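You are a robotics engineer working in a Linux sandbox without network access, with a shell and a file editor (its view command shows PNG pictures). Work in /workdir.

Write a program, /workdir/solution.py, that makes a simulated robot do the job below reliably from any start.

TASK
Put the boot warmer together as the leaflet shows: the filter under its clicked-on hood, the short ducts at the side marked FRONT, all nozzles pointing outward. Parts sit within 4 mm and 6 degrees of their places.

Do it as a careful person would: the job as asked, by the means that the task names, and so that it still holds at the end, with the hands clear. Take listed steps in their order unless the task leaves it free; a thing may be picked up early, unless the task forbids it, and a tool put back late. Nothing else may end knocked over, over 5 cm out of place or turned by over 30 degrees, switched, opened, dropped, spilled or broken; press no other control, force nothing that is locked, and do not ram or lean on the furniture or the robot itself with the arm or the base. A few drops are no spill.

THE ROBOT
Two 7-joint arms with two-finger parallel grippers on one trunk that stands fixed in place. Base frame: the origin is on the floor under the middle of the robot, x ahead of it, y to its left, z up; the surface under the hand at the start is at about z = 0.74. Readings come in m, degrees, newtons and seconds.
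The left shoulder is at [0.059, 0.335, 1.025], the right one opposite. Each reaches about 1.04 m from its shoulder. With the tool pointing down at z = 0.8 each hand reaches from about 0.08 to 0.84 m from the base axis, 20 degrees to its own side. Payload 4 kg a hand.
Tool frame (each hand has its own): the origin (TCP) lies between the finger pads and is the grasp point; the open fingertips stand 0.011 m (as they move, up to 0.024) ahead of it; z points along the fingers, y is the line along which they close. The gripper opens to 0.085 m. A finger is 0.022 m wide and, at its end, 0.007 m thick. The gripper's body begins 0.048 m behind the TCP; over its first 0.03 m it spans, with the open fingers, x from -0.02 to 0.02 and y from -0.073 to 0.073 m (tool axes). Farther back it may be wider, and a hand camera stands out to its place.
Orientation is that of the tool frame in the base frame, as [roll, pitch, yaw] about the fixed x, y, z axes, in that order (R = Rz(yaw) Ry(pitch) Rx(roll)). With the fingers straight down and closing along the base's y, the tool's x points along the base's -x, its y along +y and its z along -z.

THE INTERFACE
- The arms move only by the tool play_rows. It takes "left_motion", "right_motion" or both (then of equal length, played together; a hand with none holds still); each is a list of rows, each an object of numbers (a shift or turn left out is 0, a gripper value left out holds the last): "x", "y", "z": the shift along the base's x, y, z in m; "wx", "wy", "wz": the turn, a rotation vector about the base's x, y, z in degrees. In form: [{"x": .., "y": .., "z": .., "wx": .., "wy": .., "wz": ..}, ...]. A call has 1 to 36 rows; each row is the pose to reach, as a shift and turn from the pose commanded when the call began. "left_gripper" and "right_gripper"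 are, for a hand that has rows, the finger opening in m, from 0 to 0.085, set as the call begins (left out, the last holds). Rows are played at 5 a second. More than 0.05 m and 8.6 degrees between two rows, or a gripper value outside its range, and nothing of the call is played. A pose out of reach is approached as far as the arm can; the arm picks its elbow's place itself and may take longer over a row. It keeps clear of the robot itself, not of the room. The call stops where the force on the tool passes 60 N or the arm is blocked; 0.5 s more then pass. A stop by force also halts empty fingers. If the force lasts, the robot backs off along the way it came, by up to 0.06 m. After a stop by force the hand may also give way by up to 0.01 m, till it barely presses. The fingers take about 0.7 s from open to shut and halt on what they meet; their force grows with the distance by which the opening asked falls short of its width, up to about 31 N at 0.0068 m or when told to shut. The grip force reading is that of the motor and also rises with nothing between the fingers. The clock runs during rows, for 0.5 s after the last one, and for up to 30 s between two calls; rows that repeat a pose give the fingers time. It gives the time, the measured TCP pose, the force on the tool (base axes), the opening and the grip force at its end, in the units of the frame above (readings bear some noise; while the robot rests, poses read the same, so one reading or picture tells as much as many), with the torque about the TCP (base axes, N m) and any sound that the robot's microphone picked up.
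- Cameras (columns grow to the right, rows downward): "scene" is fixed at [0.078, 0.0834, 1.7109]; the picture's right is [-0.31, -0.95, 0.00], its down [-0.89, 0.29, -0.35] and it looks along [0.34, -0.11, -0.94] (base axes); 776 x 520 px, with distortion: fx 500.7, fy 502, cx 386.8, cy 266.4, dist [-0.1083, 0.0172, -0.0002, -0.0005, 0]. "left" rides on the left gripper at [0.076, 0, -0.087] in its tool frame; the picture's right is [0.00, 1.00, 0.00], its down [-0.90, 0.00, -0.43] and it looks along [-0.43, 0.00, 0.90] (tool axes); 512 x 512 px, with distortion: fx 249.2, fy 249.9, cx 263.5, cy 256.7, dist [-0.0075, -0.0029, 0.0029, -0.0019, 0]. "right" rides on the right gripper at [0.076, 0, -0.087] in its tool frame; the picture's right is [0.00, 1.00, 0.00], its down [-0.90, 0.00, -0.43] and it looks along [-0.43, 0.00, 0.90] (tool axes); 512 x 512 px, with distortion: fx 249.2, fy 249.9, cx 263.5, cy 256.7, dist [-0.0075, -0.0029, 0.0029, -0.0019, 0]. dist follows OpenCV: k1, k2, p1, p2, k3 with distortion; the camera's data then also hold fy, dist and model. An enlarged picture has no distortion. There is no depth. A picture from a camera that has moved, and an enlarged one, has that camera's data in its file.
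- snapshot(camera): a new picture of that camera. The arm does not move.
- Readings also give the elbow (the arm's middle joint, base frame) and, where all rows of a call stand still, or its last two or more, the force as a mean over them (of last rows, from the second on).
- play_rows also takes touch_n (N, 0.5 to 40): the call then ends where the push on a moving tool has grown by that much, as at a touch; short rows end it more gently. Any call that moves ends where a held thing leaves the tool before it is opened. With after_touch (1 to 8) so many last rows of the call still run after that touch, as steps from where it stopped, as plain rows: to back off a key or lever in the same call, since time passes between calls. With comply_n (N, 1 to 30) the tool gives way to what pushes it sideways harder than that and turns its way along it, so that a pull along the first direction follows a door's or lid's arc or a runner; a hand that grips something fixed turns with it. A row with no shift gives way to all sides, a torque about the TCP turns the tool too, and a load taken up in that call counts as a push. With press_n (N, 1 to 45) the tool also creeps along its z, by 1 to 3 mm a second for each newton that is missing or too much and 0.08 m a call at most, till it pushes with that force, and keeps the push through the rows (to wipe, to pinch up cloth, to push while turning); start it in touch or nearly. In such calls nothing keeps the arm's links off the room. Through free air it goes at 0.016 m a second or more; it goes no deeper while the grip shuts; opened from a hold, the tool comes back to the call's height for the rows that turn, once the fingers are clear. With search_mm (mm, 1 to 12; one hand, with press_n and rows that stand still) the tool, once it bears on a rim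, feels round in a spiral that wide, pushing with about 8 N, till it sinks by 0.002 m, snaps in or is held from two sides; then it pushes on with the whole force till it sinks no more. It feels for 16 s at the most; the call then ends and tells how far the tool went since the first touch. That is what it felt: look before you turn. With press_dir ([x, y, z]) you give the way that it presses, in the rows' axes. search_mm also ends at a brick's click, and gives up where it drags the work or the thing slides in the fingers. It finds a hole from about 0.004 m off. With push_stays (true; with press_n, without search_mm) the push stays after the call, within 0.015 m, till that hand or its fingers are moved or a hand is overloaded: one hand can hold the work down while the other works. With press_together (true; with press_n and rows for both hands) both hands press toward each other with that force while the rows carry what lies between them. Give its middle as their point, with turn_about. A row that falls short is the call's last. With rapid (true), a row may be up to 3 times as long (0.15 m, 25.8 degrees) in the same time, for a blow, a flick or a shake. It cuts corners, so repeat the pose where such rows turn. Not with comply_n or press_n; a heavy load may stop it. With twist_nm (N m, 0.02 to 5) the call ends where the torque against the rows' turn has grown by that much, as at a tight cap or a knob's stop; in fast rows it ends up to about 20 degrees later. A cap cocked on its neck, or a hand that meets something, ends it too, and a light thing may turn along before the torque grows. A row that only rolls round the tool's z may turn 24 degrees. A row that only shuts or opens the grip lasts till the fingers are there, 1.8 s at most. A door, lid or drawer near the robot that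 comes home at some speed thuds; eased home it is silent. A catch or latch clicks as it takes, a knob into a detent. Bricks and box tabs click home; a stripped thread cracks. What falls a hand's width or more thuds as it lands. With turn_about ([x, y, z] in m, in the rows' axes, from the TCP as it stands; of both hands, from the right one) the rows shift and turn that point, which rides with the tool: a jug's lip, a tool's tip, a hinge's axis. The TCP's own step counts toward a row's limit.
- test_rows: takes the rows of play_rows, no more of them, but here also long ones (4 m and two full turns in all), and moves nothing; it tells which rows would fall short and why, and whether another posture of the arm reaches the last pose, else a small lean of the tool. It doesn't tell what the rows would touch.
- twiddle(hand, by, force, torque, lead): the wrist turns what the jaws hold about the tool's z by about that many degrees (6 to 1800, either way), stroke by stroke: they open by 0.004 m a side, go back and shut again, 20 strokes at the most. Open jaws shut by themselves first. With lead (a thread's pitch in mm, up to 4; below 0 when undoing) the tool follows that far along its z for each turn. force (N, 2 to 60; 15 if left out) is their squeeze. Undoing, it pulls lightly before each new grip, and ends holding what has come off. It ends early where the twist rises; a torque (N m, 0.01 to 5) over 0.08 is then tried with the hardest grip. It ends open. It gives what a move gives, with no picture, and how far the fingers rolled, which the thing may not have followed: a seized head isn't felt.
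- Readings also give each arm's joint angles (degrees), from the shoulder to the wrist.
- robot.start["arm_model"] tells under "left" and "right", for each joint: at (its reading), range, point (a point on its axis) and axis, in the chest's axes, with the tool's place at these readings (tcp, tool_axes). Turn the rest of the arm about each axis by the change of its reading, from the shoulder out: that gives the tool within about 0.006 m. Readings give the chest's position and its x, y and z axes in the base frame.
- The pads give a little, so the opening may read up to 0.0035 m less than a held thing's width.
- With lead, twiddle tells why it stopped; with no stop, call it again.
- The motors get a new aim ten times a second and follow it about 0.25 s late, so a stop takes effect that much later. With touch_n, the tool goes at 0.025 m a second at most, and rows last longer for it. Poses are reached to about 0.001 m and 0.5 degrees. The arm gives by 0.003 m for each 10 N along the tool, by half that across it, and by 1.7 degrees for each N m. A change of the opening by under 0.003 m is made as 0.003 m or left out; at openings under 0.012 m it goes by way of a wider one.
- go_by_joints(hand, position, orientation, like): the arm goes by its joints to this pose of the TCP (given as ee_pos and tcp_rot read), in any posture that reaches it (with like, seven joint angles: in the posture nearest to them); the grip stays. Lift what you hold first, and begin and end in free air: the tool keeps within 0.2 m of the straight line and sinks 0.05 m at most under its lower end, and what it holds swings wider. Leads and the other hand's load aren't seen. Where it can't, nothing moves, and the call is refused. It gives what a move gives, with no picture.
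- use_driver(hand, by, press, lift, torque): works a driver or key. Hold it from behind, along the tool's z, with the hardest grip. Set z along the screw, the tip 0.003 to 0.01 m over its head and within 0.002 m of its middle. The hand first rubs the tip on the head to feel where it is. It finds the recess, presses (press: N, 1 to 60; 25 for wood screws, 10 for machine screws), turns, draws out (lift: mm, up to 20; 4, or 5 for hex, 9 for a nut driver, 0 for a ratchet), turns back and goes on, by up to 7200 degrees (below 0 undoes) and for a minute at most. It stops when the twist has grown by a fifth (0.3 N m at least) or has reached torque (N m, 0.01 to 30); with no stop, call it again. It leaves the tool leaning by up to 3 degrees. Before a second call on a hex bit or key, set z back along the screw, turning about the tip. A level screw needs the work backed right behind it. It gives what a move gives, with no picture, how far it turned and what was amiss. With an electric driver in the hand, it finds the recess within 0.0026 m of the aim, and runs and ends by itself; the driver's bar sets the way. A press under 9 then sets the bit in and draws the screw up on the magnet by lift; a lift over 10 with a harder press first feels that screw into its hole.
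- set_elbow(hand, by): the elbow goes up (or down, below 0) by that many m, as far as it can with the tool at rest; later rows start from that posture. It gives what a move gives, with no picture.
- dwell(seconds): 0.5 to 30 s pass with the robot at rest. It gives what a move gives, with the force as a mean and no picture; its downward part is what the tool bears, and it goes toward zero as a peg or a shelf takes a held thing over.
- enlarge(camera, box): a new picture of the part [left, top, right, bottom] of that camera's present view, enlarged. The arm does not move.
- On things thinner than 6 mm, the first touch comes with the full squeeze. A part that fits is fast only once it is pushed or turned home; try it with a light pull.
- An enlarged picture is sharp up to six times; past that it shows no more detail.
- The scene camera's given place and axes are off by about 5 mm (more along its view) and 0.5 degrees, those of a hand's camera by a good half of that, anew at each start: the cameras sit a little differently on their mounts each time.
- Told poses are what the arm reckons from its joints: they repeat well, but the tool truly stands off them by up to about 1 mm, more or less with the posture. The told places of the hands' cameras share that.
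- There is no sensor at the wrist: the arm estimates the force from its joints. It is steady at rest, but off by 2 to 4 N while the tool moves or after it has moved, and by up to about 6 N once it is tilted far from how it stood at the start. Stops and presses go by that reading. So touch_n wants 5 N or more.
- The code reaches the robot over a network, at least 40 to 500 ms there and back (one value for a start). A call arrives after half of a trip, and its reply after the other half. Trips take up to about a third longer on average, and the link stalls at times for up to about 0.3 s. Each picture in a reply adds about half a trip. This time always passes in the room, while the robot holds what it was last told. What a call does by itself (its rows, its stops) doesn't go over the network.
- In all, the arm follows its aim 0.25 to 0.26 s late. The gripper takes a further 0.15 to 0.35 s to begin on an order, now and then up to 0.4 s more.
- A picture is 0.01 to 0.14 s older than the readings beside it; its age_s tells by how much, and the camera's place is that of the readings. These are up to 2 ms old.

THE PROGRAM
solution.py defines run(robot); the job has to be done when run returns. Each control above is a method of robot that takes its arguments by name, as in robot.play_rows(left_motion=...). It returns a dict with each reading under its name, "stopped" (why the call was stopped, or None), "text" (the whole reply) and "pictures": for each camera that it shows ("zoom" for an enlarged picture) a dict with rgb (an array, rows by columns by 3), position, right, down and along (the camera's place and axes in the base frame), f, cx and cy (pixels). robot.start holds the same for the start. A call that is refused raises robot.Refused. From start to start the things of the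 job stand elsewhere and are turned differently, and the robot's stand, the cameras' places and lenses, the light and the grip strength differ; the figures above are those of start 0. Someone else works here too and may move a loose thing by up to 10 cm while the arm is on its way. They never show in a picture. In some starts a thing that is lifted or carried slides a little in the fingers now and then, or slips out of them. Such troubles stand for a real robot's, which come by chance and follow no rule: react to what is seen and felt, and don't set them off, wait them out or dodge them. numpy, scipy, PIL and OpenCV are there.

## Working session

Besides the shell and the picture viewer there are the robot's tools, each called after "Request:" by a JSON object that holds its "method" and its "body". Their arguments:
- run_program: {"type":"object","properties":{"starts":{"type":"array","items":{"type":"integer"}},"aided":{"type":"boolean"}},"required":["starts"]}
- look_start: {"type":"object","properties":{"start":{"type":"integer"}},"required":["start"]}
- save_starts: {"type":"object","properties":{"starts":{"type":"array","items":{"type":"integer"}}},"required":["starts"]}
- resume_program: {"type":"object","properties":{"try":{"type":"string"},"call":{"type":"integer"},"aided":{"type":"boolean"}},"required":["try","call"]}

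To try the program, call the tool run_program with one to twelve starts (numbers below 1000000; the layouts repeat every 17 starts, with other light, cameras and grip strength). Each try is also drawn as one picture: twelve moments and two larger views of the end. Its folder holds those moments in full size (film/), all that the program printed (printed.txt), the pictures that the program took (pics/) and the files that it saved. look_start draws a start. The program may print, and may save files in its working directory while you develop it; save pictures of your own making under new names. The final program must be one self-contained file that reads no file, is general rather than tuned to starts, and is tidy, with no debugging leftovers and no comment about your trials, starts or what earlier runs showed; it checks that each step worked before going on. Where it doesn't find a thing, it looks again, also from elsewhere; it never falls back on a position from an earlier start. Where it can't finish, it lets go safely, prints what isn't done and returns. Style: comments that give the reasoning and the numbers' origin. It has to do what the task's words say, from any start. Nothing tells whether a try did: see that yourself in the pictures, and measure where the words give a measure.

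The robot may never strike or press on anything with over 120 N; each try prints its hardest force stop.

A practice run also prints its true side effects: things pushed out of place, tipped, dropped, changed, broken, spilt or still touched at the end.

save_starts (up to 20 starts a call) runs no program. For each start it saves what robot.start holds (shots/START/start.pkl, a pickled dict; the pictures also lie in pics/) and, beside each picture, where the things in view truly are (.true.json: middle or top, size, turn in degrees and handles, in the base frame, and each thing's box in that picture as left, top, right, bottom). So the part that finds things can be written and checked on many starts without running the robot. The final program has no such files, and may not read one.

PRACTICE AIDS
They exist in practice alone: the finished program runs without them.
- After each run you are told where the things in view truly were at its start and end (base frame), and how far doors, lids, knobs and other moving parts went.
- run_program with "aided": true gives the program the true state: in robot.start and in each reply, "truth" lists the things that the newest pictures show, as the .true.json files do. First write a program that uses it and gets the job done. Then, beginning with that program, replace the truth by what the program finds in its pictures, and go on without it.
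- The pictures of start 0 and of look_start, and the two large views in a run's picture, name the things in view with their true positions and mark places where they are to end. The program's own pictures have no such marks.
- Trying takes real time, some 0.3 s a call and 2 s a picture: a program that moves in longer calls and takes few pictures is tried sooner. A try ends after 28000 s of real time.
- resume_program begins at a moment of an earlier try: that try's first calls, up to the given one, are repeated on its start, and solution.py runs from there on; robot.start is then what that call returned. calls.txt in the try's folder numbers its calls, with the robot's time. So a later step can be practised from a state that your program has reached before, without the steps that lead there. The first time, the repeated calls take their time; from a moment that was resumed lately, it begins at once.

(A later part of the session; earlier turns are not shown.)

```bash
cd /workdir/dev && cat src/c_scene.py
```

```text
# ---------------------------------------------------------------- finding the things

# The leaflet's order: (kind, place on the base in mm, turn). The filter's slot is 34 mm deep,
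# a spigot sinks by its length, and a nozzle at the back is turned round to point outward.
PLACES = ([("filter", (0, 0, BASE_TOP - 34), 0), ("hood", (0, 0, BASE_TOP), 0)]
          + [("long duct" if y > 0 else "short duct", (x, y, BASE_TOP - SPIGOT), 0) for x, y in SOCKETS]
          + [("nozzle", (x, y, BASE_TOP - 2 * SPIGOT + (121 if y > 0 else 66)), 180 if y > 0 else 0)
             for x, y in SOCKETS])
# For each place, the earlier one that it goes onto.
GOES_ON = {1: 0, 6: 2, 7: 3, 8: 4, 9: 5}
# Turns that leave a part looking and working the same.
HALF_TURN = pose_of(rotation=turn(Z, 180))
FILTER_OVER = pose_of(50 * MM * Z, turn(X, 180))
ALIKE = {kind: [np.eye(4), HALF_TURN] for kind in SHAPES}
ALIKE.update(nozzle=[np.eye(4)], filter=[np.eye(4), HALF_TURN, FILTER_OVER, HALF_TURN @ FILTER_OVER])
# The faces that a part can rest on, as the direction in its frame that then points down.
RESTS = {kind: [-Z, X, Y, Z] for kind in SHAPES}
RESTS.update(filter=[-Z, X, Y], nozzle=[-Z, X, -X, Y, (0, -0.93, -0.36), (0, 0.83, 0.55), (0, 0.31, 0.95)])


def seat(base, place):
    kind, position, yaw = PLACES[place]
    return Body(kind, base.pose @ pose_of(np.array(position) * MM, turn(Z, yaw)))


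def resting(kind, down, yaw, middle, level):
    """The part lying with that direction down on a level, its middle over (x, y)."""
    axes = turn(Z, yaw) @ Rotation.align_vectors([-Z], [unit(np.array(down, float))])[0].as_matrix()
    body = Body(kind, pose_of(rotation=axes))
    return body.at(pose_of([*(middle - body.centre[:2]), level - body.corners[:, 2].min()], axes))


def lean_of(body):
    """Degrees by which a part is off upright."""
    return min(np.degrees(np.arccos(np.clip((body.pose @ same)[2, 2], -1, 1))) for same in ALIKE[body.kind])


def offset(body, goal):
    """Distance of the middles and angle between a part and its goal, whichever way round it is."""
    angle = min(apart(body.pose @ same, goal.pose)[1] for same in ALIKE[body.kind])
    return np.linalg.norm(body.centre - goal.centre), angle


class Grid:
    """Square cells over all of the table that the arms can reach; rows run along x."""

    def __init__(self, step):
        self.step, self.origin = step, np.array([0.12, -0.66])
        self.size = (int(0.92 / step), int(1.32 / step))
        self.points = np.stack(np.indices(self.size), -1) * step + self.origin

    def cell(self, points):
        cells = np.rint((points[..., :2] - self.origin) / self.step).astype(int)
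        return tuple(np.moveaxis(np.clip(cells, 0, np.array(self.size) - 1), -1, 0))

    def covered(self, points):
        """The cells within the points' convex outline, seen from above."""
        outline = cv2.convexHull(np.column_stack(self.cell(points)[::-1]).astype(np.int32))
        return cv2.fillConvexPoly(np.zeros(self.size, np.uint8), outline, 1) > 0

    def spread(self, heights, radius):
        """For each cell, the greatest height within radius."""
        size = 2 * round(radius / self.step) + 1
        return cv2.dilate(heights, cv2.getStructuringElement(cv2.MORPH_ELLIPSE, (size, size)))

    def headroom(self, bodies, heights):
        """How far the bodies stand over a map of heights."""
        points = np.vstack([carry(body.pose, body.shape.points) for body in bodies])
        return (points[:, 2] - heights[self.cell(points)]).min()


GRID = Grid(4 * MM)
LAYER, LAYERS = 6 * MM, 40


def find_base(views):
    """The base, or None: a white plate 56 mm up with dark holes at the right places."""
    level, shape = TABLE_Z + BASE_TOP * MM, SHAPES["base"]
    labels = np.array([view.onto_plane(view.labels, GRID, level, UNSEEN) for view in views])
    seen = np.maximum((labels != UNSEEN).sum(0), 1)
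    white, table, dark = ((np.isin(labels, which).sum(0) / seen).astype(np.float32)
                          for which in (WHITE, TABLE, (GREY, ORANGE, TEAL)))
    cells = np.stack(np.mgrid[-36:37, -36:37, :1], -1)[:, :, 0] * GRID.step
    guesses = []
    for yaw in range(0, 180, 4):
        x, y = abs(cells @ turn(Z, yaw) / MM)[..., :2].transpose(2, 0, 1)
        holes = (abs(x - SOCKET_X) < 11) & (abs(y - SOCKET_Y) < 17) | (x < 6) & (y < 28)
        top, rim = (x < 98) & (y < 76) & ~holes, (x < 116) & (y < 94) & ((x > 102) | (y > 80))
        holes, top, rim = (mask / mask.sum() for mask in (holes, top, rim))
        score = (cv2.filter2D(white, -1, top - holes / 2 - rim / 2) + cv2.filter2D(dark, -1, holes / 2)
                 - cv2.filter2D(table, -1, top + holes))
        cell = np.unravel_index(score.argmax(), score.shape)
        guesses.append((score[cell], yaw, GRID.points[cell]))
    score, yaw, middle = max(guesses, key=lambda guess: guess[0])
    # A blank sheet such as the leaflet scores under 0.4, the base with every part on it over 0.5.
    if score < 0.45:
        return None
    return fit(Body("base", pose_of([*middle, TABLE_Z], turn(Z, yaw)), shape), views, [], STANDING,
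               [(8, False), (5, False), (3, False), (2, False)])[0]


def face_front(base, views):
    """The base with its -y toward the dark FRONT label, or None if the label doesn't show."""
    strip = np.array(box(np.linspace(-20, 20, 15), (-3, 0, 3), (0,)))
    contrasts = []
    for way in ALIKE["base"]:
        ratios = []
        for view in views:
            # The label's place is compared with the white beside it, which shares its light and shade.
            spots = [view.project(carry(base.pose @ way, (LABEL + shift * Y + strip) * MM))[0] for shift in (0, 13)]
            pixels = np.array(spots, np.float32)
            labels = cv2.remap(view.labels, pixels, None, cv2.INTER_NEAREST, borderValue=UNSEEN)
            light = np.median(cv2.remap(view.rgb[..., 1], pixels, None, cv2.INTER_LINEAR), axis=1)
            if (labels != UNSEEN).all() and (labels[1] == WHITE).mean() > 0.8:
                ratios.append(light[0] / light[1])
        contrasts.append(np.median(ratios) if ratios else np.nan)
    front = np.argmin(contrasts)
    return base.at(base.pose @ ALIKE["base"][front]) if contrasts[1 - front] - contrasts[front] > 0.15 else None


def turned_like(body, like):
    """Of the body's poses that look the same, the one nearest to like's."""
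    return min((body.at(body.pose @ same) for same in ALIKE[body.kind]), key=lambda way: apart(way.pose, like.pose)[1])


def colour_volume(views, colour, known):
    """For cells stacked over the table: 1 where all views show that colour, down to -1 where they show the table."""
    votes = np.zeros((LAYERS, *GRID.size), np.float32)
    seen = np.zeros_like(votes)
    for view in views:
        evidence = np.select([view.labels == colour, view.labels == TABLE, view.labels == WHITE,
                              view.labels == OTHER, view.labels == UNSEEN], [1, -2, -0.5, -0.5, np.nan], 0)
        for body in known[1:]:
            evidence[view.silhouette(body, 3 * MM) & (view.labels != UNSEEN)] = 0
        evidence = evidence.astype(np.float32)
        for layer in range(len(votes)):
            plane = view.onto_plane(evidence, GRID, TABLE_Z + (layer + 0.5) * LAYER, np.nan)
            votes[layer] += np.nan_to_num(plane)
            seen[layer] += ~np.isnan(plane)
    return np.clip(votes / np.maximum(seen, 2), -1, 1)


@functools.cache
def probes(kind):
    """Points just inside a part's skin and just outside it."""
    shape = SHAPES[kind]
    points = shape.centre + np.random.default_rng(0).uniform(-1, 1, (40000, 3)) * (shape.radius + 10 * MM)
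    depth = shape.distance(points) / MM
    return points[(depth > -6) & (depth < -2)][:70], points[(depth > 4) & (depth < 10)][:70]


def guesses_at(volume, cell, kinds, level):
    """The few resting poses near that cell that suit the volume best and differ clearly."""
    shifts = np.mgrid[-10:11, -10:11].reshape(2, -1, 1)
    ranked = []
    for kind in kinds:
        for down, yaw in itertools.product(RESTS[kind], range(0, 360, 15)):
            body = resting(kind, down, yaw, GRID.points[cell], level)
            means = []
            for points in probes(kind):
                points = carry(body.pose, points)
                points = points[points[:, 2] > level]
                layers = np.minimum((points[:, 2] - TABLE_Z) // LAYER, len(volume) - 1).astype(int)
                rows, columns = (np.clip(c + s, 0, n - 1) for c, s, n in zip(GRID.cell(points), shifts, GRID.size))
                means.append(volume[layers, rows, columns].mean(1))
            # Inside counts for more: seen from above, the volume trails off over and under a part.
            score = means[0] - 0.5 * means[1] + 0.1 * (lean_of(body) < 1)
            ranked.append((score.max(), body.at(shifted(body.pose, [*shifts[:, score.argmax(), 0] * GRID.step, 0]))))
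    ranked.sort(key=lambda entry: -entry[0])
    guesses = []
    for score, body in ranked:
        if len(guesses) == 12 or score < max(0.3, ranked[0][0] - 0.35):
            break
        if all(guess.kind != body.kind or offset(guess, body)[1] > 35 for guess in guesses):
            guesses.append(body)
    return guesses


def slack_of(body):
    """A standing part has only x, y and its turn free; a fallen one may also lie aslant."""
    return STANDING if lean_of(body) < 1 else (20, 20, 3, 5, 5, 20)


# Real parts score 0.65 to 0.9 in a survey, chance likenesses among other things up to 0.57.
SURE, LIKELY = 0.7, 0.6


def identify(guesses, views, known):
    """The fitted guess that the views bear out best, after its score."""
    best = (0, None)
    for aslant in (False, True):
        for guess in guesses:
            body = fit(guess, views, known, FREE if aslant else slack_of(guess), ROUGH * (1 + aslant) + FINE[:2])[0]
            (score, area), gap = agreement(body, views, known), body.clearance(known)
            # Parts mostly stand, and lie aslant only if they lean on something.
            score += 0.03 * (lean_of(body) < 1) - 0.08 * (aslant and gap > 3 * MM)
            # 1500 mm2 is about one whole view of the smallest part; nothing lies inside another thing.
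            if score > best[0] and area > 1500 and gap > -3 * MM and body.corners[:, 2].min() > TABLE_Z - 5 * MM:
                best = (score, body)
        if best[0] > SURE:
            break
    return best


def find_parts(views, known):
    """The loose parts, given the base (first) and the parts that sit on it."""
    known, first_loose = list(known), len(known)
    to_base = inverse(known[0].pose)
    on_base = (abs(GRID.points @ to_base[:2, :2].T + to_base[:2, 3]) < SHAPES["base"].corners[:, :2].max(0)).all(-1)
    # Parts stand on the table; dark things on the floor or drawn on the leaflet have none around them.
    table = np.any([view.onto_plane(view.labels, GRID, TABLE_Z) == TABLE for view in views], axis=0) | on_base
    amid_table = np.clip(4 * ndimage.uniform_filter(table.astype(float), 27) - 0.8, 0, 1)

    def wanted(colour):
        return [kind for kind in COLOUR if COLOUR[kind] == colour
                and sum(place[0] == kind for place in PLACES) > sum(body.kind == kind for body in known)]

    @functools.cache
    def evidence(colour, count):
        """The colour's volume and, from above, its peaks, which wide areas of it (the floor) don't give."""
        volume = colour_volume(views, colour, known[:count])
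        volume[:int(BASE_TOP * MM / LAYER), on_base] = -1
        peaks = ndimage.gaussian_filter(np.maximum(volume, 0), 1.5).max(0)
        return volume, (peaks - 0.5 * ndimage.uniform_filter(peaks, 35)) * amid_table

    def examine(colour, cell, needed):
        level = TABLE_Z + on_base[cell] * BASE_TOP * MM
        score, body = identify(guesses_at(evidence(colour, len(known))[0], cell, wanted(colour), level), views, known)
        if score > needed:
            known.append(body)
        return score

    # Grey comes last: by then the dark slits and panels of the others are accounted for.
    for colour in (ORANGE, TEAL, GREY):
        tried, doubtful = np.zeros(GRID.size, bool), []
        while wanted(colour) and len(doubtful) < 20:
            peaks = np.where(tried, 0, evidence(colour, len(known))[1])
            if peaks.max() < 0.12:
                break
            cell = np.unravel_index(peaks.argmax(), GRID.size)
            score = examine(colour, cell, SURE)
            if score <= SURE:
                doubtful.append((score, cell))
                tried |= np.linalg.norm(GRID.points - GRID.points[cell], axis=-1) < 35 * MM
        for _, cell in sorted(doubtful, reverse=True)[:6]:
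            if wanted(colour):
                examine(colour, cell, LIKELY)
    return known[first_loose:]


def find_seated(views, base, expected):
    """The parts that sit in their places, by place; those expected count as hiding others at first."""
    seated = {place: seat(base, place) for place in expected}
    for _ in range(2):
        found = {}
        for place in range(len(PLACES)):
            others = [base] + [body for other, body in seated.items() if other != place and (place, other) != (1, 0)]
            body = seated_fit(seat(base, place), views, others)
            if body:
                found[place] = body
        # What a part sits on may be hidden under it.
        seated = {GOES_ON[place]: seat(base, GOES_ON[place]) for place in found if place in GOES_ON} | found
    return seated


def seated_fit(goal, views, others):
    """The part as it sits at its goal, or None if the views don't show it within 3 mm and 4 degrees."""
    body = fit(goal, views, others, (2, 2, 2, 2, 2, 3), [(3, False)] + FINE)[0]
    score, area = agreement(body, views, others)
    distance, angle = offset(body, goal)
    if score > 0.55 and area > 400 and distance < 3 * MM and angle < 4:
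        return fit(goal, views, others, (1, 1, 0.05, 0.05, 0.05, 1.5), FINE)[0]
    return None


def refit(body, views, others, needed=0.55):
    """The body as these close views show it, which has to be about where it was thought to be.

    Edges alone are the surer guide from nearby; colour reaches farther, but a glossy side can mirror the table.
    """
    fits = [fit(body, views, others, slack_of(body), rounds + FINE)[0]
            for rounds in ([(3, False), (2.5, False)], [(6, False), (3, False)], [(6, True), (3, True), (2.5, False)])]
    score, fitted = max(((agreement(fitted, views, others)[0], fitted) for fitted in fits), key=lambda entry: entry[0])
    distance, angle = offset(fitted, body)
    if score < needed or distance > 12 * MM or angle > 20:
        raise Trouble(f"the {body.kind} is not as it was thought to be")
    return fitted


def held_fit(known, tool, own, side, others):
    """A held part as it now sits, given where it sat; None if the two views don't show it.

    Between the pads it can tip, and slide down or along the fingers. The hand's own view says little about a slide,
    and the other hand's view is off by a millimetre or two, so the height alone is taken from that.
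    """
    axes, best = upright(tool)[:3, :3], (0.55, None)
    ways = [-Z] if tool[2, 2] < -0.99 else [-Z, tool[:3, 2]]
    for tips in ([0], [8, -8], [16, -16, 26, -26]):
        for tip, way, slide in itertools.product(tips, ways, (0, 6, 12, 18, 24, 30, -6)):
            tipped = known.at(tool @ pose_of(rotation=turn(Y, tip)) @ inverse(tool) @ known.pose)
            seen = fit(known.at(shifted(tipped.pose, slide * MM * way)), [side], others,
                       (1.5, 1.5, 3, 1, 1 + abs(tip) / 4, 1), [(3, False)] + FINE, axes)[0]
            rise = (seen.centre - tipped.centre)[2]
            if tip or abs(rise) > 3 * MM:
                guess, slack = known.at(shifted(tipped.pose, way * rise / way[2])), (2.5, 1.5, 0.5, 0.7, 4, 0.7)
            else:
                guess, slack = known, (1.5, 1.5, 0.05, 0.5, 0.5, 0.5)
            body = fit(guess, [own], others, slack, [(2.5, False)] + FINE, axes)[0]
            # The fingers may hide a small part from the other hand, whose view then counts for less.
            borne_out, area = agreement(seen, [side], others)
            score = np.average([edges_in_place(body, [own], others), borne_out], weights=[1, min(area / 300, 1)])
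            # The scores waver by some 0.05, and a change has to show more clearly than that.
            score -= 0.04 * (guess is not known) + 0.06 * bool(tip)
            best = max(best, (score, body), key=lambda entry: entry[0])
        if best[0] > 0.72:
            break
    return best[1]


def aligned(view, base, others):
    """A view from afar, moved so that the base is where it is known to be. Its arm's error comes to 6 mm there."""
    starts = [shifted(base.pose, view.pose[:3, :2] @ shift) for shift in itertools.product((0, 4 * MM, -4 * MM), repeat=2)]
    fits = [fit(base.at(start), [view], others, (3, 3, 3, 0.3, 0.3, 0.5), [(3, False)] + FINE)[0] for start in starts]
    seen = max(fits, key=lambda fitted: agreement(fitted, [view], others)[0])
    view.told = base.pose @ inverse(seen.pose) @ view.told
    return view


def right_way_up(part, view, others):
    """From afar a duct looks much the same turned over, and the hood also on its side; a close view tells."""
    if COLOUR[part.kind] != GREY:
        return part
    middle, ways = pose_of(part.shape.centre), [part]
    for rotation in [turn(X, 180)] + [turn(Y, 90), turn(Y, -90)] * (part.kind == "hood"):
        way = part.at(part.pose @ middle @ pose_of(rotation=rotation) @ inverse(middle))
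        way = way.at(shifted(way.pose, (part.corners[:, 2].min() - way.corners[:, 2].min()) * Z))
        ways.append(fit(way, [view], others, slack_of(way), [(3, True), (2.5, False)] + FINE)[0])
    return max(ways, key=lambda way: agreement(way, [view], others)[0] + 0.03 * (way is part))


# Of all that stands on the table, only the leaflets (265 mm) are higher than the next kit's post.
TALLEST, LEAFLET = 165 * MM, 265 * MM


def largest_patch(mask, counted=True):
    patches = ndimage.label(mask)[0]
    return patches == 1 + np.bincount((patches * counted).ravel(), minlength=2)[1:].argmax()


def foreign_heights(suspect, table, base):
    """How high other things (the leaflets, the next kit) may stand, given the cells that they may fill; else 0."""
    # The table is convex. What is under 24 mm wide is deep shade between the parts.
    ground = ndimage.binary_erosion(GRID.covered(GRID.points[table]), iterations=3)
    ground &= ndimage.binary_opening(suspect[0], np.ones((6, 6)))
    # Room that has a thing behind it in every view is never seen to be free, so the heights are capped.
    heights = np.minimum(np.cumprod(suspect, axis=0).sum(0) * LAYER, TALLEST)
    leaflet = largest_patch(ground, np.linalg.norm(GRID.points - base.centre[:2], axis=-1) < 0.3)
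    if leaflet.sum() * GRID.step ** 2 > 0.02:
        # It leans back at 60 degrees from its foot, the side of its outline that faces the base.
        sides = ConvexHull(GRID.points[leaflet]).equations
        foot = sides[(sides @ [*base.centre[:2], 1]).argmax()]
        heights[leaflet] = np.minimum(10 * MM - 1.8 * (GRID.points[leaflet] @ foot[:2] + foot[2]), LEAFLET)
    return GRID.spread(np.where(ground, TABLE_Z + heights, 0), 12 * MM)


class Scene:
    """What stands where: the base, the seated parts by place, the loose ones, and whatever else may be there."""

    def __init__(self, views, far_views, base, before):
        self.base = base
        self.seated = find_seated(views, base, list(before.seated) if before else [])
        self.loose = find_parts(views, [base, *self.seated.values()])
        self.tried = before.tried if before else []  # tool poses of the picks since a part was last seated
        # What any view sees through each cell, as bits.
        table, known, other = np.uint8([1, 2, 4])
        through = np.zeros((LAYERS, *GRID.size), np.uint8)
        for view in views + far_views:
            bare = cv2.morphologyEx((view.labels == TABLE).astype(np.uint8), cv2.MORPH_OPEN, np.ones((3, 3))) > 0
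            bodies = np.any([view.silhouette(body, 3 * MM) for body in self.bodies()], axis=0)
            sights = np.select([view.labels == UNSEEN, bare, bodies], [np.uint8(0), table, known], other)
            for layer in range(LAYERS):
                through[layer] |= view.onto_plane(sights, GRID, TABLE_Z + (layer + 0.5) * LAYER)
        suspect = (through & table == 0) & (through != known)
        # The floor has greenish patches too, but the table is the largest.
        self.table = ndimage.binary_closing(largest_patch(ndimage.binary_opening(~suspect[0], iterations=2)), iterations=2)
        self.foreign = foreign_heights(suspect, self.table, base)

    def bodies(self, but=None):
        return [body for body in (self.base, *self.seated.values(), *self.loose) if body is not but]

    def skyline(self):
        """For each cell, the height of the table or of whatever stands within 16 mm of it."""
        tops = [GRID.covered(body.corners) * body.corners[:, 2].max() for body in self.bodies()]
        return GRID.spread(np.max([*tops, self.foreign], axis=0).clip(TABLE_Z), 16 * MM)

    def move_base(self, base):
        shift = base.pose @ inverse(self.base.pose)
        self.base = base
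        self.seated = {place: body.at(shift @ body.pose) for place, body in self.seated.items()}

    def free_spots(self):
        """Up to six middles of bare table, well within reach and as far as may be from everything."""
        bare = self.table & (self.foreign == 0)
        for body in self.bodies():
            bare &= ~GRID.covered(body.corners)
        room = ndimage.distance_transform_edt(bare) * GRID.step
        merit = np.minimum(room, 0.09) - 0.15 * np.linalg.norm(GRID.points - [0.42, self.base.centre[1]], axis=-1)
        merit[room < 0.04] = -np.inf
        spots = []
        while len(spots) < 6 and np.isfinite(merit.max()):
            spots.append(GRID.points[np.unravel_index(merit.argmax(), GRID.size)])
            merit[np.linalg.norm(GRID.points - spots[-1], axis=-1) < 0.06] = -np.inf
        return spots

    def misses_a_part(self, view, held):
        """Whether the view shows mostly table where it should show a loose part."""
        tallies = [view.tally(part, self.bodies(but=part) + held)[0] for part in self.loose]
        return any(on.sum() > 800 and on[TABLE] > 0.6 * on.sum() for on in tallies)

    def stray_area(self, view, held):
        """Area (mm2) of the largest patch of a part's colour where the view should show bare table."""
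        stray = np.isin(view.labels, (GREY, TEAL, ORANGE))
        for body in self.bodies() + held:
            stray &= ~view.silhouette(body, 5 * MM)
        rows, columns = np.nonzero(stray)
        rays = np.c_[(np.c_[columns, rows] - view.middle) / view.focal, np.ones(len(rows))] @ view.pose[:3, :3].T
        eye, fall = view.pose[:3, 3], np.minimum(rays[:, 2], -0.01)
        for height in np.arange(TABLE_Z, eye[2], 2 * LAYER):
            hidden = self.foreign > height if height > TABLE_Z else ~ndimage.binary_erosion(self.table, iterations=2)
            stray[rows, columns] &= ~hidden[GRID.cell(eye + rays * ((height - eye[2]) / fall)[:, None])]
        # No part is under 14 mm wide, so thinner strips, as along the table's edge, don't count.
        pixel = (eye[2] - TABLE_Z) / view.focal / MM
        disc = cv2.getStructuringElement(cv2.MORPH_ELLIPSE, (int(12 / pixel) | 1,) * 2)
        stray = cv2.morphologyEx(stray.astype(np.uint8), cv2.MORPH_OPEN, disc)
        return cv2.connectedComponentsWithStats(stray)[2][1:, cv2.CC_STAT_AREA].max(initial=0) * pixel ** 2
```

```bash
cd /workdir/dev && cat src/d_arm.py src/e_plan.py
```

```text
# ---------------------------------------------------------------- the arms

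# From the arm model: shoulder to elbow, elbow to wrist, and wrist to TCP.
UPPER_ARM, FOREARM, HAND_LENGTH = 0.4208, 0.3143, 0.3095
# Shoulder-to-wrist distances that the arm follows; stretched straight it would be 0.735.
NEAREST, FARTHEST = 0.28, 0.722
# The wrist's bend stops at 117 degrees, and posture() can be a few under the truth.
MOST_BEND = 113
# With the elbow right over the shoulder the first joint has no defined angle and wanders off to its stop.
ELBOW_OUT = 15
# A move by the joints may sink 50 mm; from this height the fingertips then still clear the leaflet (1.005).
HIGH = 1.11
# The hand comes to a part and leaves it along its fingers, over this distance.
STAND_OFF = 70 * MM
# Room under a travelling hand and its load: half for cut corners, half for a load that slides down.
LEEWAY = 26 * MM


def shoulder(side):
    return np.array([0.059, 0.335 * SIDE[side], 1.025])


def hand_down(position, heading, tilt=0):
    """Fingers down, with the camera on the heading's side and the hand leaning that way by tilt."""
    return pose_of(position, turn(Z, heading) @ turn(Y, tilt) @ turn(X, 180))


def upright(tool):
    return hand_down(tool[:3, 3], bearing(tool[:3, 1]) + 90)


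def at_height(tool, height):
    return shifted(tool, (height - tool[2, 3]) * Z)


def drawn_back(tool, distance):
    return tool @ pose_of(-distance * Z)


def posture(side, tools):
    """With the elbow up and a little out: the wrists, their distances from the shoulder, and the joint angles."""
    wrists = tools[..., :3, 3] - HAND_LENGTH * tools[..., :3, 2]
    length = np.linalg.norm(wrists - shoulder(side), axis=-1, keepdims=True)
    outward = unit(wrists - shoulder(side))
    along = (UPPER_ARM ** 2 - FOREARM ** 2 + length ** 2) / (2 * length)
    up = unit(Z - outward * outward[..., 2:])
    up = unit(up + np.tan(np.radians(ELBOW_OUT)) * SIDE[side] * np.cross(up, outward))
    elbow = outward * along + up * np.sqrt(np.maximum(UPPER_ARM ** 2 - along ** 2, MM ** 2))
    links = [Z, unit(elbow), unit(outward * length - elbow), tools[..., :3, 2]]
    hinges = [Y, *(unit(np.cross(a, b)) for a, b in itertools.pairwise(links)), -tools[..., :3, 1]]
    # The chain rolls about each link and bends about each hinge; the right arm's readings are mirrored.
    chain = [vector for pair in zip(hinges, links) for vector in pair] + hinges[-1:]
    joints = np.stack([np.arctan2((np.cross(a, b) * axis).sum(-1), (a * b).sum(-1))
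                       for a, axis, b in zip(chain, chain[1:], chain[2:])], -1)
    return wrists, length[..., 0], np.degrees(joints) * [-SIDE[side], 1, SIDE[side], 1, SIDE[side], 1, SIDE[side]]


def within_reach(side, tool):
    """The pose, if the arm can follow it; else shifted level to or from the shoulder, its fingers turned outward."""
    for _ in range(20):
        line = tool[:3, 3] - HAND_LENGTH * tool[:3, 2] - shoulder(side)
        least, most = np.sqrt(np.maximum(np.square([NEAREST, FARTHEST]) - line[2] ** 2, 0.01))
        radius = np.linalg.norm(line[:2])
        tool = shifted(tool, [*(line[:2] * (np.clip(radius, least, most) / radius - 1)), 0])
        if posture(side, tool)[2][5] < MOST_BEND:
            break
        tool = pose_of(tool[:3, 3], turn(unit(np.cross(line, Z)), 3) @ tool[:3, :3])
    return tool


def line_between(start, goal, swing=0.0, step=35 * MM):
    """Poses from start to goal, no more than a row apart, that swing by so many degrees about the vertical."""
    rest = turn_between(start, pose_of(rotation=turn(Z, -swing)) @ goal)
    shift = goal[:3, 3] - start[:3, 3]
    count = int(np.ceil(max(np.linalg.norm(shift) / step, np.hypot(swing, np.linalg.norm(rest)) / 7.5, 1) - 1e-6))
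    return [pose_of(start[:3, 3] + shift * s, turn(Z, swing * s) @ turn(rest, s) @ start[:3, :3])
            for s in np.arange(1, count + 1) / count]


class Link:
    """Passes calls on to the robot, and keeps the latest readings and whether a click has been heard."""

    def __init__(self, robot):
        self.robot, self.readings, self.clicked = robot, dict(robot.start), False

    def call(self, control, **arguments):
        try:
            reply = getattr(self.robot, control)(**arguments)
        except self.robot.Refused as refusal:
            raise Trouble(f"a call was refused ({refusal})") from refusal
        self.readings.update(reply)
        self.clicked |= any(sound in str(reply.get("heard")) for sound in ("snap", "click"))
        return reply


class Arm:
    """One arm with its gripper and camera."""

    def __init__(self, link, side):
        self.link, self.side = link, side
        self.held = None  # the part in the fingers, posed in the tool frame
        picture = self.picture([0, 0, 512, 512])
        self.camera = Camera(picture)
        self.mount = inverse(self.tool) @ told_pose(picture)
        self.focal, self.middle = picture["f"], np.array([picture["cx"], picture["cy"]])

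    def reading(self, name):
        return self.link.readings[f"{self.side}_{name}"]

    @property
    def tool(self):
        axes = Rotation.from_euler("xyz", self.reading("tcp_rot"), degrees=True)
        return pose_of(self.reading("ee_pos"), axes.as_matrix())

    @property
    def gap(self):
        return self.reading("finger_gap")

    def load(self, tool=None):
        """The held part, if any, in a list, as it stands with the tool at that pose."""
        return [self.held.at((self.tool if tool is None else tool) @ self.held.pose)] if self.held else []

    def moving(self, tool):
        return [hand_body(tool, self.gap)] + self.load(tool)

    def picture(self, frame):
        return self.link.call("enlarge", camera=self.side, box=frame)["pictures"]["zoom"]

    def picture_of(self, *bodies):
        """A picture of these bodies, enlarged up to five times; without any, the whole picture."""
        if not bodies:
            return self.picture([0, 0, 512, 512])
        local = carry(inverse(self.tool @ self.mount), np.vstack([body.corners for body in bodies]))
        pixels = np.clip(self.middle + self.focal * local[:, :2] / np.maximum(local[:, 2:], MM), 0, 512)
        size = int(np.clip(1.15 * np.ptp(pixels, axis=0).max() + 24, 104, 512))
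        corner = np.clip((pixels.min(0) + pixels.max(0) - size) / 2, 0, 512 - size).astype(int)
        return self.picture([*corner.tolist(), *(corner + size).tolist()])

    def play(self, poses, gap=None, **options):
        """Run through the poses; returns why the arm stopped early, or None."""
        if gap is not None:
            options[self.side + "_gripper"] = float(gap)
        # 20 rows turn by 150 degrees at most, so their rotation vectors are unambiguous.
        for first in range(0, len(poses), 20):
            now = self.tool
            if first and apart(now, poses[first - 1])[0] > 20 * MM:
                return "out of reach"
            batch = line_between(now, poses[first]) + poses[first + 1:first + 20]
            rows = [dict(zip(("x", "y", "z", "wx", "wy", "wz"),
                             map(float, [*(pose[:3, 3] - now[:3, 3]), *turn_between(now, pose)]))) for pose in batch]
            stop = self.link.call("play_rows", **{self.side + "_motion": rows}, **options)["stopped"]
            # The thinnest part is 14 mm thick.
            if self.held and (self.gap < 6 * MM or "left the tool" in str(stop)):
                kind, self.held = self.held.kind, None
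                raise Trouble(f"the {kind} slipped out of the fingers")
            if stop:
                return stop
        return None

    def follow(self, poses, gap=None, **options):
        """Move through free air; any stop or falling short is trouble."""
        poses = [self.tool] + [within_reach(self.side, pose) for pose in poses]
        poses = [pose for pair in itertools.pairwise(poses) for pose in line_between(*pair, step=45 * MM)]
        stop = self.play(poses, gap, **options)
        distance, angle = apart(self.tool, poses[-1])
        if stop or distance > 20 * MM or angle > 6:
            raise Trouble(f"the {self.side} hand did not get through: {stop or 'out of reach'}")

    def move(self, goal, gap=None, step=35 * MM):
        """Go straight to a pose and come to rest; the two extra rows let the arm's lag run out."""
        self.follow(line_between(self.tool, goal, step=step) + [goal] * 2, gap)

    def settle(self, goal):
        """Go to a pose as exactly as the arm can, correcting by the pose that it reports."""
        for _ in range(3):
            distance, angle = apart(self.tool, goal)
            if distance < 0.4 * MM and angle < 0.3:
                return
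            self.move(goal)
        distance, angle = apart(self.tool, goal)
        if distance > 2 * MM or angle > 1.5:
            raise Trouble(f"the {self.side} hand cannot take up its pose")

    def feel_to(self, goal):
        """Go slowly to a pose until something is touched; returns how much of the way is then left."""
        way = unit(goal[:3, 3] - self.tool[:3, 3])
        # 8 N is well over the force reading's error, and in rows of 3 mm the arm's lag adds little to it.
        self.play(line_between(self.tool, goal, step=3 * MM), touch_n=8)
        return (goal[:3, 3] - self.tool[:3, 3]) @ way

    def press(self, force, **options):
        self.play([self.tool] * 4, press_n=force, press_dir=[0, 0, -1], **options)

    def press_till_click(self, forces):
        for force in forces:
            self.press(force)
            if self.link.clicked:
                break
        # A push leaves the arm's aim well under its pose; this takes most of that back.
        self.press(6)

    def set_gap(self, gap):
        self.play([self.tool], gap)

    def way_across(self, start, goal):
        """The shortest way between two poses that keeps the wrist's joints off their stops (117 and 175 degrees)."""
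        swing = wrap(bearing(goal[:3, 1]) - bearing(start[:3, 1]))
        a, b, ways = upright(start), upright(goal), []
        for turned in swing + np.array([0, -360, 360]):
            ways += [line_between(start, goal, turned),
                     line_between(start, a) + line_between(a, b, turned) + line_between(b, goal)]

        def excess(way):
            joints = posture(self.side, np.array(way))[2]
            rolls = np.unwrap([self.reading("joint angles")[6], *joints[:, 6]], period=360)[1:]
            return max(abs(rolls).max() - 168, joints[:, 5].max() - MOST_BEND, 15 - joints[:, 5].min(), 0) + len(way) / 20

        return min(ways, key=excess)

    def travel(self, goal, skyline):
        """Go to the lowest clear pose over goal, keeping low, so that a load that slips has not far to fall."""
        way = [self.tool] + self.way_across(self.tool, goal)
        heights = np.array([self.tool[2, 3]] + [0] * (len(way) - 2) + [goal[2, 3]])
        # Where the arm can follow a pose depends on its height, and the height needed on where it is.
        for _ in range(3):
            poses = [within_reach(self.side, at_height(pose, max(height, min(heights[[0, -1]]))))
                     for pose, height in zip(way, heights)]
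            heights = np.maximum(heights, [pose[2, 3] + LEEWAY - GRID.headroom(self.moving(pose), skyline) for pose in poses])
            # One rise and one descent are enough.
            heights = np.minimum(np.maximum.accumulate(heights), np.maximum.accumulate(heights[::-1])[::-1])
        # Each step is made at the greater height of its two ends.
        across = [at_height(pose, height) for pose, height in zip(way, ndimage.maximum_filter1d(heights, 3))]
        end = at_height(goal, heights[-1])
        self.follow(line_between(way[0], across[0]) + across + line_between(across[-1], end) + [end] * 2)

    def rise(self):
        """Go straight up from among the things, and stand the hand upright."""
        # A wrist at its stop may end the first stage early; the second frees it.
        with contextlib.suppress(Trouble):
            self.follow(line_between(self.tool, at_height(self.tool, max(self.tool[2, 3], 1.02))))
        self.follow(line_between(self.tool, at_height(upright(self.tool), HIGH)))

    def swing_over(self, goal):
        """Take the empty hand high over a pose by its joints, which also sets the elbow where posture() has it."""
        if self.tool[2, 3] < HIGH - 30 * MM:
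            self.rise()
        goal = within_reach(self.side, goal if goal[2, 3] > HIGH - 30 * MM else at_height(upright(goal), HIGH))
        try:
            self.link.call("go_by_joints", hand=self.side, position=goal[:3, 3].tolist(),
                           orientation=Rotation.from_matrix(goal[:3, :3]).as_euler("xyz", degrees=True).tolist(),
                           like=posture(self.side, goal)[2].tolist())
        except Trouble:
            self.follow(self.way_across(self.tool, goal))
        self.move(goal)
# ---------------------------------------------------------------- choosing a grip

# Where the pads may go: (closing axis, width across it, spots (y, z) midway between the pads), in mm.
# The filter's and the hood's first spots keep the fingertips 3 mm and more off the base.
GRIP_SPOTS = {"filter": [(X, 14, [(0, 47), (0, 25), (0, 3)]), (Y, 60, [(0, 40), (0, 25), (0, 10)])],
              "hood": [(X, 25, [(0, 15), (0, 6)]), (Y, 71, [(0, 15), (0, 10), (0, 6)])],
              "long duct": [(X, 32.6, [(0, 107), (0, 68), (0, 30)]), (Y, 44.6, [(0, 107), (0, 68), (0, 30)])],
              "short duct": [(X, 32.6, [(0, 52), (0, 41), (0, 30)]), (Y, 44.6, [(0, 52), (0, 41), (0, 30)])],
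              "nozzle": [(X, 32.6, [(0, 58), (0, 40)]), (Y, 45, [(0, 24), (0, 19), (0, 14)])]}
# Poorer holds, for parts that have fallen over. The nozzle's last is across the two slopes of its neck.
MAKESHIFT_SPOTS = {"filter": [(Z, 50, [(-15, 25), (15, 25)]), (Y, 60, [(0, 35), (0, 15)])],
                   "hood": [(Z, 21, [(-22, 10.5), (22, 10.5)]), (X, 25, [(-22, 10.5), (22, 10.5)]), (Y, 71, [(0, 10.5)])],
                   "long duct": [],
                   "short duct": [(Z, 66, [(0, 33)])],
                   "nozzle": [(X, 32.6, [(-15, 62), (-28, 73), (0, 25)]),
                              (unit(np.array([0, 33, 20.8])), 45, [(-4, 50), (-6.5, 54)])]}
# What the open fingers leave to spare in all, going onto a part and coming off it.
SPARE_ON, SPARE_OFF = 18 * MM, 12 * MM
# The hand leans by 57 degrees at most, which lets one move turn a part onto its next side. Seating a part
# it leans by 42 at most; beyond that the camera sees too little of the base.
MOST_LEAN, SEATING_LEAN = 57, 42
Grip = collections.namedtuple("Grip", "pose width cost")
Plan = collections.namedtuple("Plan", "side grip part goal")


def opened(grip, spare):
    return min(grip.width + spare, 0.085)


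@functools.cache
def grips_on(kind):
    """Tool poses in the part's frame, from all round each closing axis, that give the pads a fair hold."""
    shape, grips = SHAPES[kind], []
    for makeshift, table in enumerate((GRIP_SPOTS, MAKESHIFT_SPOTS)):
        for axis, width, spots in table[kind]:
            tip, edge = finger_reach(width * MM), Y if axis[0] else X
            pads = np.array(box(np.linspace(-10, 10, 6), (1 - width / 2, width / 2 - 1), np.linspace(-36, -1, 12)))
            depths = range(-8, 15, 2) if makeshift else range(0, 21, 5)
            for spot, angle, depth, flip in itertools.product(spots, range(0, 360, 10), depths, (0, 180)):
                axes = turn(axis, angle) @ np.column_stack([edge, axis, np.cross(edge, axis)]) @ turn(Z, flip)
                pose = pose_of(np.array([0, *spot]) * MM + axes[:, 2] * (depth * MM - tip), axes)
                touching = (shape.distance(carry(pose, pads * MM + tip * Z)) < 0).reshape(6, 2, 12).mean((0, 2)).min()
                if touching > (0.11 if makeshift else 0.16):
                    # A nozzle's head hides its spigot from a camera on the mouth's side.
                    blind = kind == "nozzle" and axes[1, 0] < 0
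                    grips.append(Grip(pose, width * MM, 1.5 * (1 - touching) + width / 50 + blind + 1.5 * makeshift))
    return grips


def strain(side, tools, most_lean):
    """Cost of holding the tool at these poses, and 50 mm above and behind them; inf where the arm can't."""
    lean = np.degrees(np.arccos(np.clip(-tools[..., 2, 2], -1, 1)))
    cost = np.where(lean < most_lean, lean / 20, np.inf)
    for poses in (tools, shifted(tools, 50 * MM * Z), drawn_back(tools, 50 * MM)):
        wrists, length, joints = posture(side, poses)
        bend, roll, crossing = joints[..., 5], joints[..., 6], -SIDE[side] * wrists[..., 1]
        # Each starts to cost at its first limit and is ruled out at the second, just short of the arm's own.
        for value, easy, limit in ((length, 0.66, FARTHEST - 0.006), (-length, -0.34, -NEAREST - 0.01),
                                   (bend, 100, MOST_BEND - 2), (-bend, -35, -20), (abs(roll), 120, 160),
                                   (crossing, 0, 0.22)):
            cost = cost + np.where(value < limit, np.maximum(value - easy, 0) / (limit - easy) / 3, np.inf)
    return cost


def crowding(scene, part, grip, spare, others):
    """Cost of how near the hand comes to things on its way to the part; inf if it would touch."""
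    tool = part.pose @ grip.pose
    # A hold that came to nothing is tried once more, and only if there is no fair other one.
    repeats = sum(distance < 25 * MM and angle < 25 for distance, angle in (apart(tool, pose) for pose in scene.tried))
    shut = hand_body(tool, grip.width + 2 * MM)
    if repeats > 1 or shut.corners[:, 2].min() < TABLE_Z + 1.5 * MM:
        return np.inf
    way = [drawn_back(tool, back) for back in (0, 20 * MM, 40 * MM, STAND_OFF)]
    hands = [hand_body(pose, opened(grip, spare)) for pose in way + [shifted(way[-1], 50 * MM * Z)]]
    if GRID.headroom(hands, scene.foreign) < 0 or shut.clearance(others) < 2.5 * MM or shut.clearance([part]) < 0:
        return np.inf
    least = 20 * MM
    for hand in hands:
        # The base's top is level and exactly known, so the fingers may come nearer to it.
        least = min(least, hand.clearance(others[1:]), hand.clearance(others[:1]) + 2 * MM)
        if least < 4 * MM or hand.clearance([part]) < 2 * MM:
            return np.inf
    # With a load, the hand comes and goes vertically.
    if any(shut.at(shifted(tool, rise * MM * Z)).clearance(others) < 4 * MM for rise in (30, 70)):
        return np.inf
    return 2 * max(1 - least / (14 * MM), 0) + 3 * repeats


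def efforts(side, poses, grips, most_lean):
    """The strain of each grip (columns) on a part at each pose (rows); inf also where a fingertip is in the table."""
    tools = np.array(poses)[:, None] @ np.array([grip.pose for grip in grips])
    widths, up = np.array([grip.width for grip in grips]), tools[..., 2, :]
    lowest = up[..., 3] + finger_reach(widths) * up[..., 2] - 11 * MM * abs(up[..., 0]) - widths / 2 * abs(up[..., 1])
    possible = (lowest > TABLE_Z) & (-up[..., 2] > np.cos(np.radians(most_lean)))
    costs = np.full(possible.shape, np.inf)
    costs[possible] = strain(side, tools[possible], most_lean)
    return costs


def plans(scene, parts, goals, moving, most_lean=MOST_LEAN, held=None):
    """Yield the ways to carry one of the parts to one of the goals with one grip, easiest first.

    moving is the scene's entry for the part, if the parts given are only imagined.
    held is the plan by which the part has been taken, if it is already in the hand.
    """
    goals = [goal.at(goal.pose @ same) for goal in goals for same in ALIKE[goal.kind]]
    grips = [held.grip] if held else grips_on(parts[0].kind)
    options = []
    for (number, part), side in itertools.product(enumerate(parts), [held.side] if held else SIDE):
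        taking = np.array([grip.cost for grip in grips]) + (0 if held else efforts(side, [part.pose], grips, MOST_LEAN)[0])
        usable = np.flatnonzero(np.isfinite(taking))
        if len(goals) and len(usable):
            poses = np.array([goal.pose for goal in goals])
            # Leaning away from the camera puts it right over the part, where it can't see the underside.
            away = np.maximum(poses[:, 2] @ np.array([grips[u].pose[:, 0] for u in usable]).T, 0)
            costs = taking[usable] + efforts(side, poses, [grips[u] for u in usable], most_lean) + 3 * away
            options += [(costs[g, u], number, usable[u], g, side) for g, u in np.argwhere(np.isfinite(costs))]

    @functools.cache
    def others(number):
        """The things round a part, or None if it lies under one of them and can't be lifted."""
        part = parts[number]
        bodies = scene.bodies(but=moving or part)
        lifted = (part.at(shifted(part.pose, rise * MM * Z)) for rise in (20, 40, 70))
        return bodies if held or all(body.clearance(bodies) > -MM for body in lifted) else None

    @functools.cache
    def crowd(number, choice):
        if others(number) is None:
            return np.inf
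        return 0 if held else crowding(scene, parts[number], grips[choice], SPARE_ON, others(number))

    # The collision tests are slow and only add to a cost, so they are made in the order of the costs so far.
    tested = []
    for cost, number, choice, goal, side in sorted(options) + [(np.inf,) * 5]:
        while tested and tested[0][0] <= cost:
            yield heapq.heappop(tested)[-1]
        if np.isfinite(cost) and np.isfinite(crowd(number, choice)):
            cost += crowd(number, choice) + crowding(scene, goals[goal], grips[choice], SPARE_OFF, others(number))
            if np.isfinite(cost):
                heapq.heappush(tested, (cost, number, choice, goal, side,
                                        Plan(side, grips[choice], parts[number], goals[goal])))


def table_goals(scene, part, downs):
    """Poses on bare table, resting with one of these directions down."""
    goals = [resting(part.kind, down, yaw, spot, TABLE_Z)
             for spot in scene.free_spots() for down in downs for yaw in range(0, 360, 30)]
    return [goal for goal in goals if goal.clearance(scene.bodies(but=part)) > 15 * MM
            and (scene.table & (scene.foreign == 0))[GRID.cell(goal.corners)].all()]


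def detour(scene, part, goal):
    """A plan that sets a part down on the table, a move nearer to its goal (or just aside); None if there is none.

    A fallen part may need several: from its head onto a side and from there upright, each turned to suit the next.
    """
    onward, most_lean = [goal], SEATING_LEAN
    for least, most in ((0, 5), (5, 100), (100, 181)):
        if lean_of(part) < least:
            break
        downs = [down for down in RESTS[part.kind] if least <= lean_of(resting(part.kind, down, 0, 0, 0)) < most]
        goals = untried = table_goals(scene, part, downs)
        while plan := next(plans(scene, [part], untried, None), None):
            if goal is None or any(plans(scene, [plan.goal], onward, part, most_lean)):
                return plan
            untried = [body for body in untried if offset(body, plan.goal)[1] > 5]
        onward, most_lean = goals, MOST_LEAN
    return None


def watching_pose(arm, scene, plan):
    """Where the idle hand's camera best sees the plan's part come down, well away from the working hand."""
    part = plan.goal.at(shifted(plan.goal.pose, 40 * MM * Z))
    tools = np.array([plan.part.pose, part.pose]) @ plan.grip.pose
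    busy = np.vstack([tools[:, :2, 3], posture(plan.side, tools)[0][:, :2]])
    in_the_way = scene.bodies(but=plan.part) + [hand_body(tools[1], plan.grip.width)]
    points = carry(part.pose, part.shape.points[::3])
    own_sight = unit((tools[1] @ arm.mount)[:3, 3] - part.centre)

    def cost(tool):
        eye = (tool @ arm.mount)[:3, 3]
        hidden = np.any([body.entry(eye, points) < 1 for body in in_the_way], axis=0).mean()
        nearness = max(0.3 - np.linalg.norm(busy - tool[:2, 3], axis=1).min(), 0)
        # Two lines of sight fix a depth best where they cross squarely.
        return strain(arm.side, tool, 60) + 6 * hidden + 30 * nearness + 3 * (unit(eye - part.centre) @ own_sight) ** 2

    # The hand points at the part, with its camera under or over it; the part is in view either way.
    return min((hand_down([*(part.centre + radius * turn(Z, SIDE[arm.side] * around) @ X)[:2], HIGH - 20 * MM],
                          SIDE[arm.side] * around + flip, tilt)
                for around in range(60, 136, 15) for radius in (0.36, 0.44, 0.52) for flip, tilt in ((0, 55), (180, -50))),
               key=cost)
```

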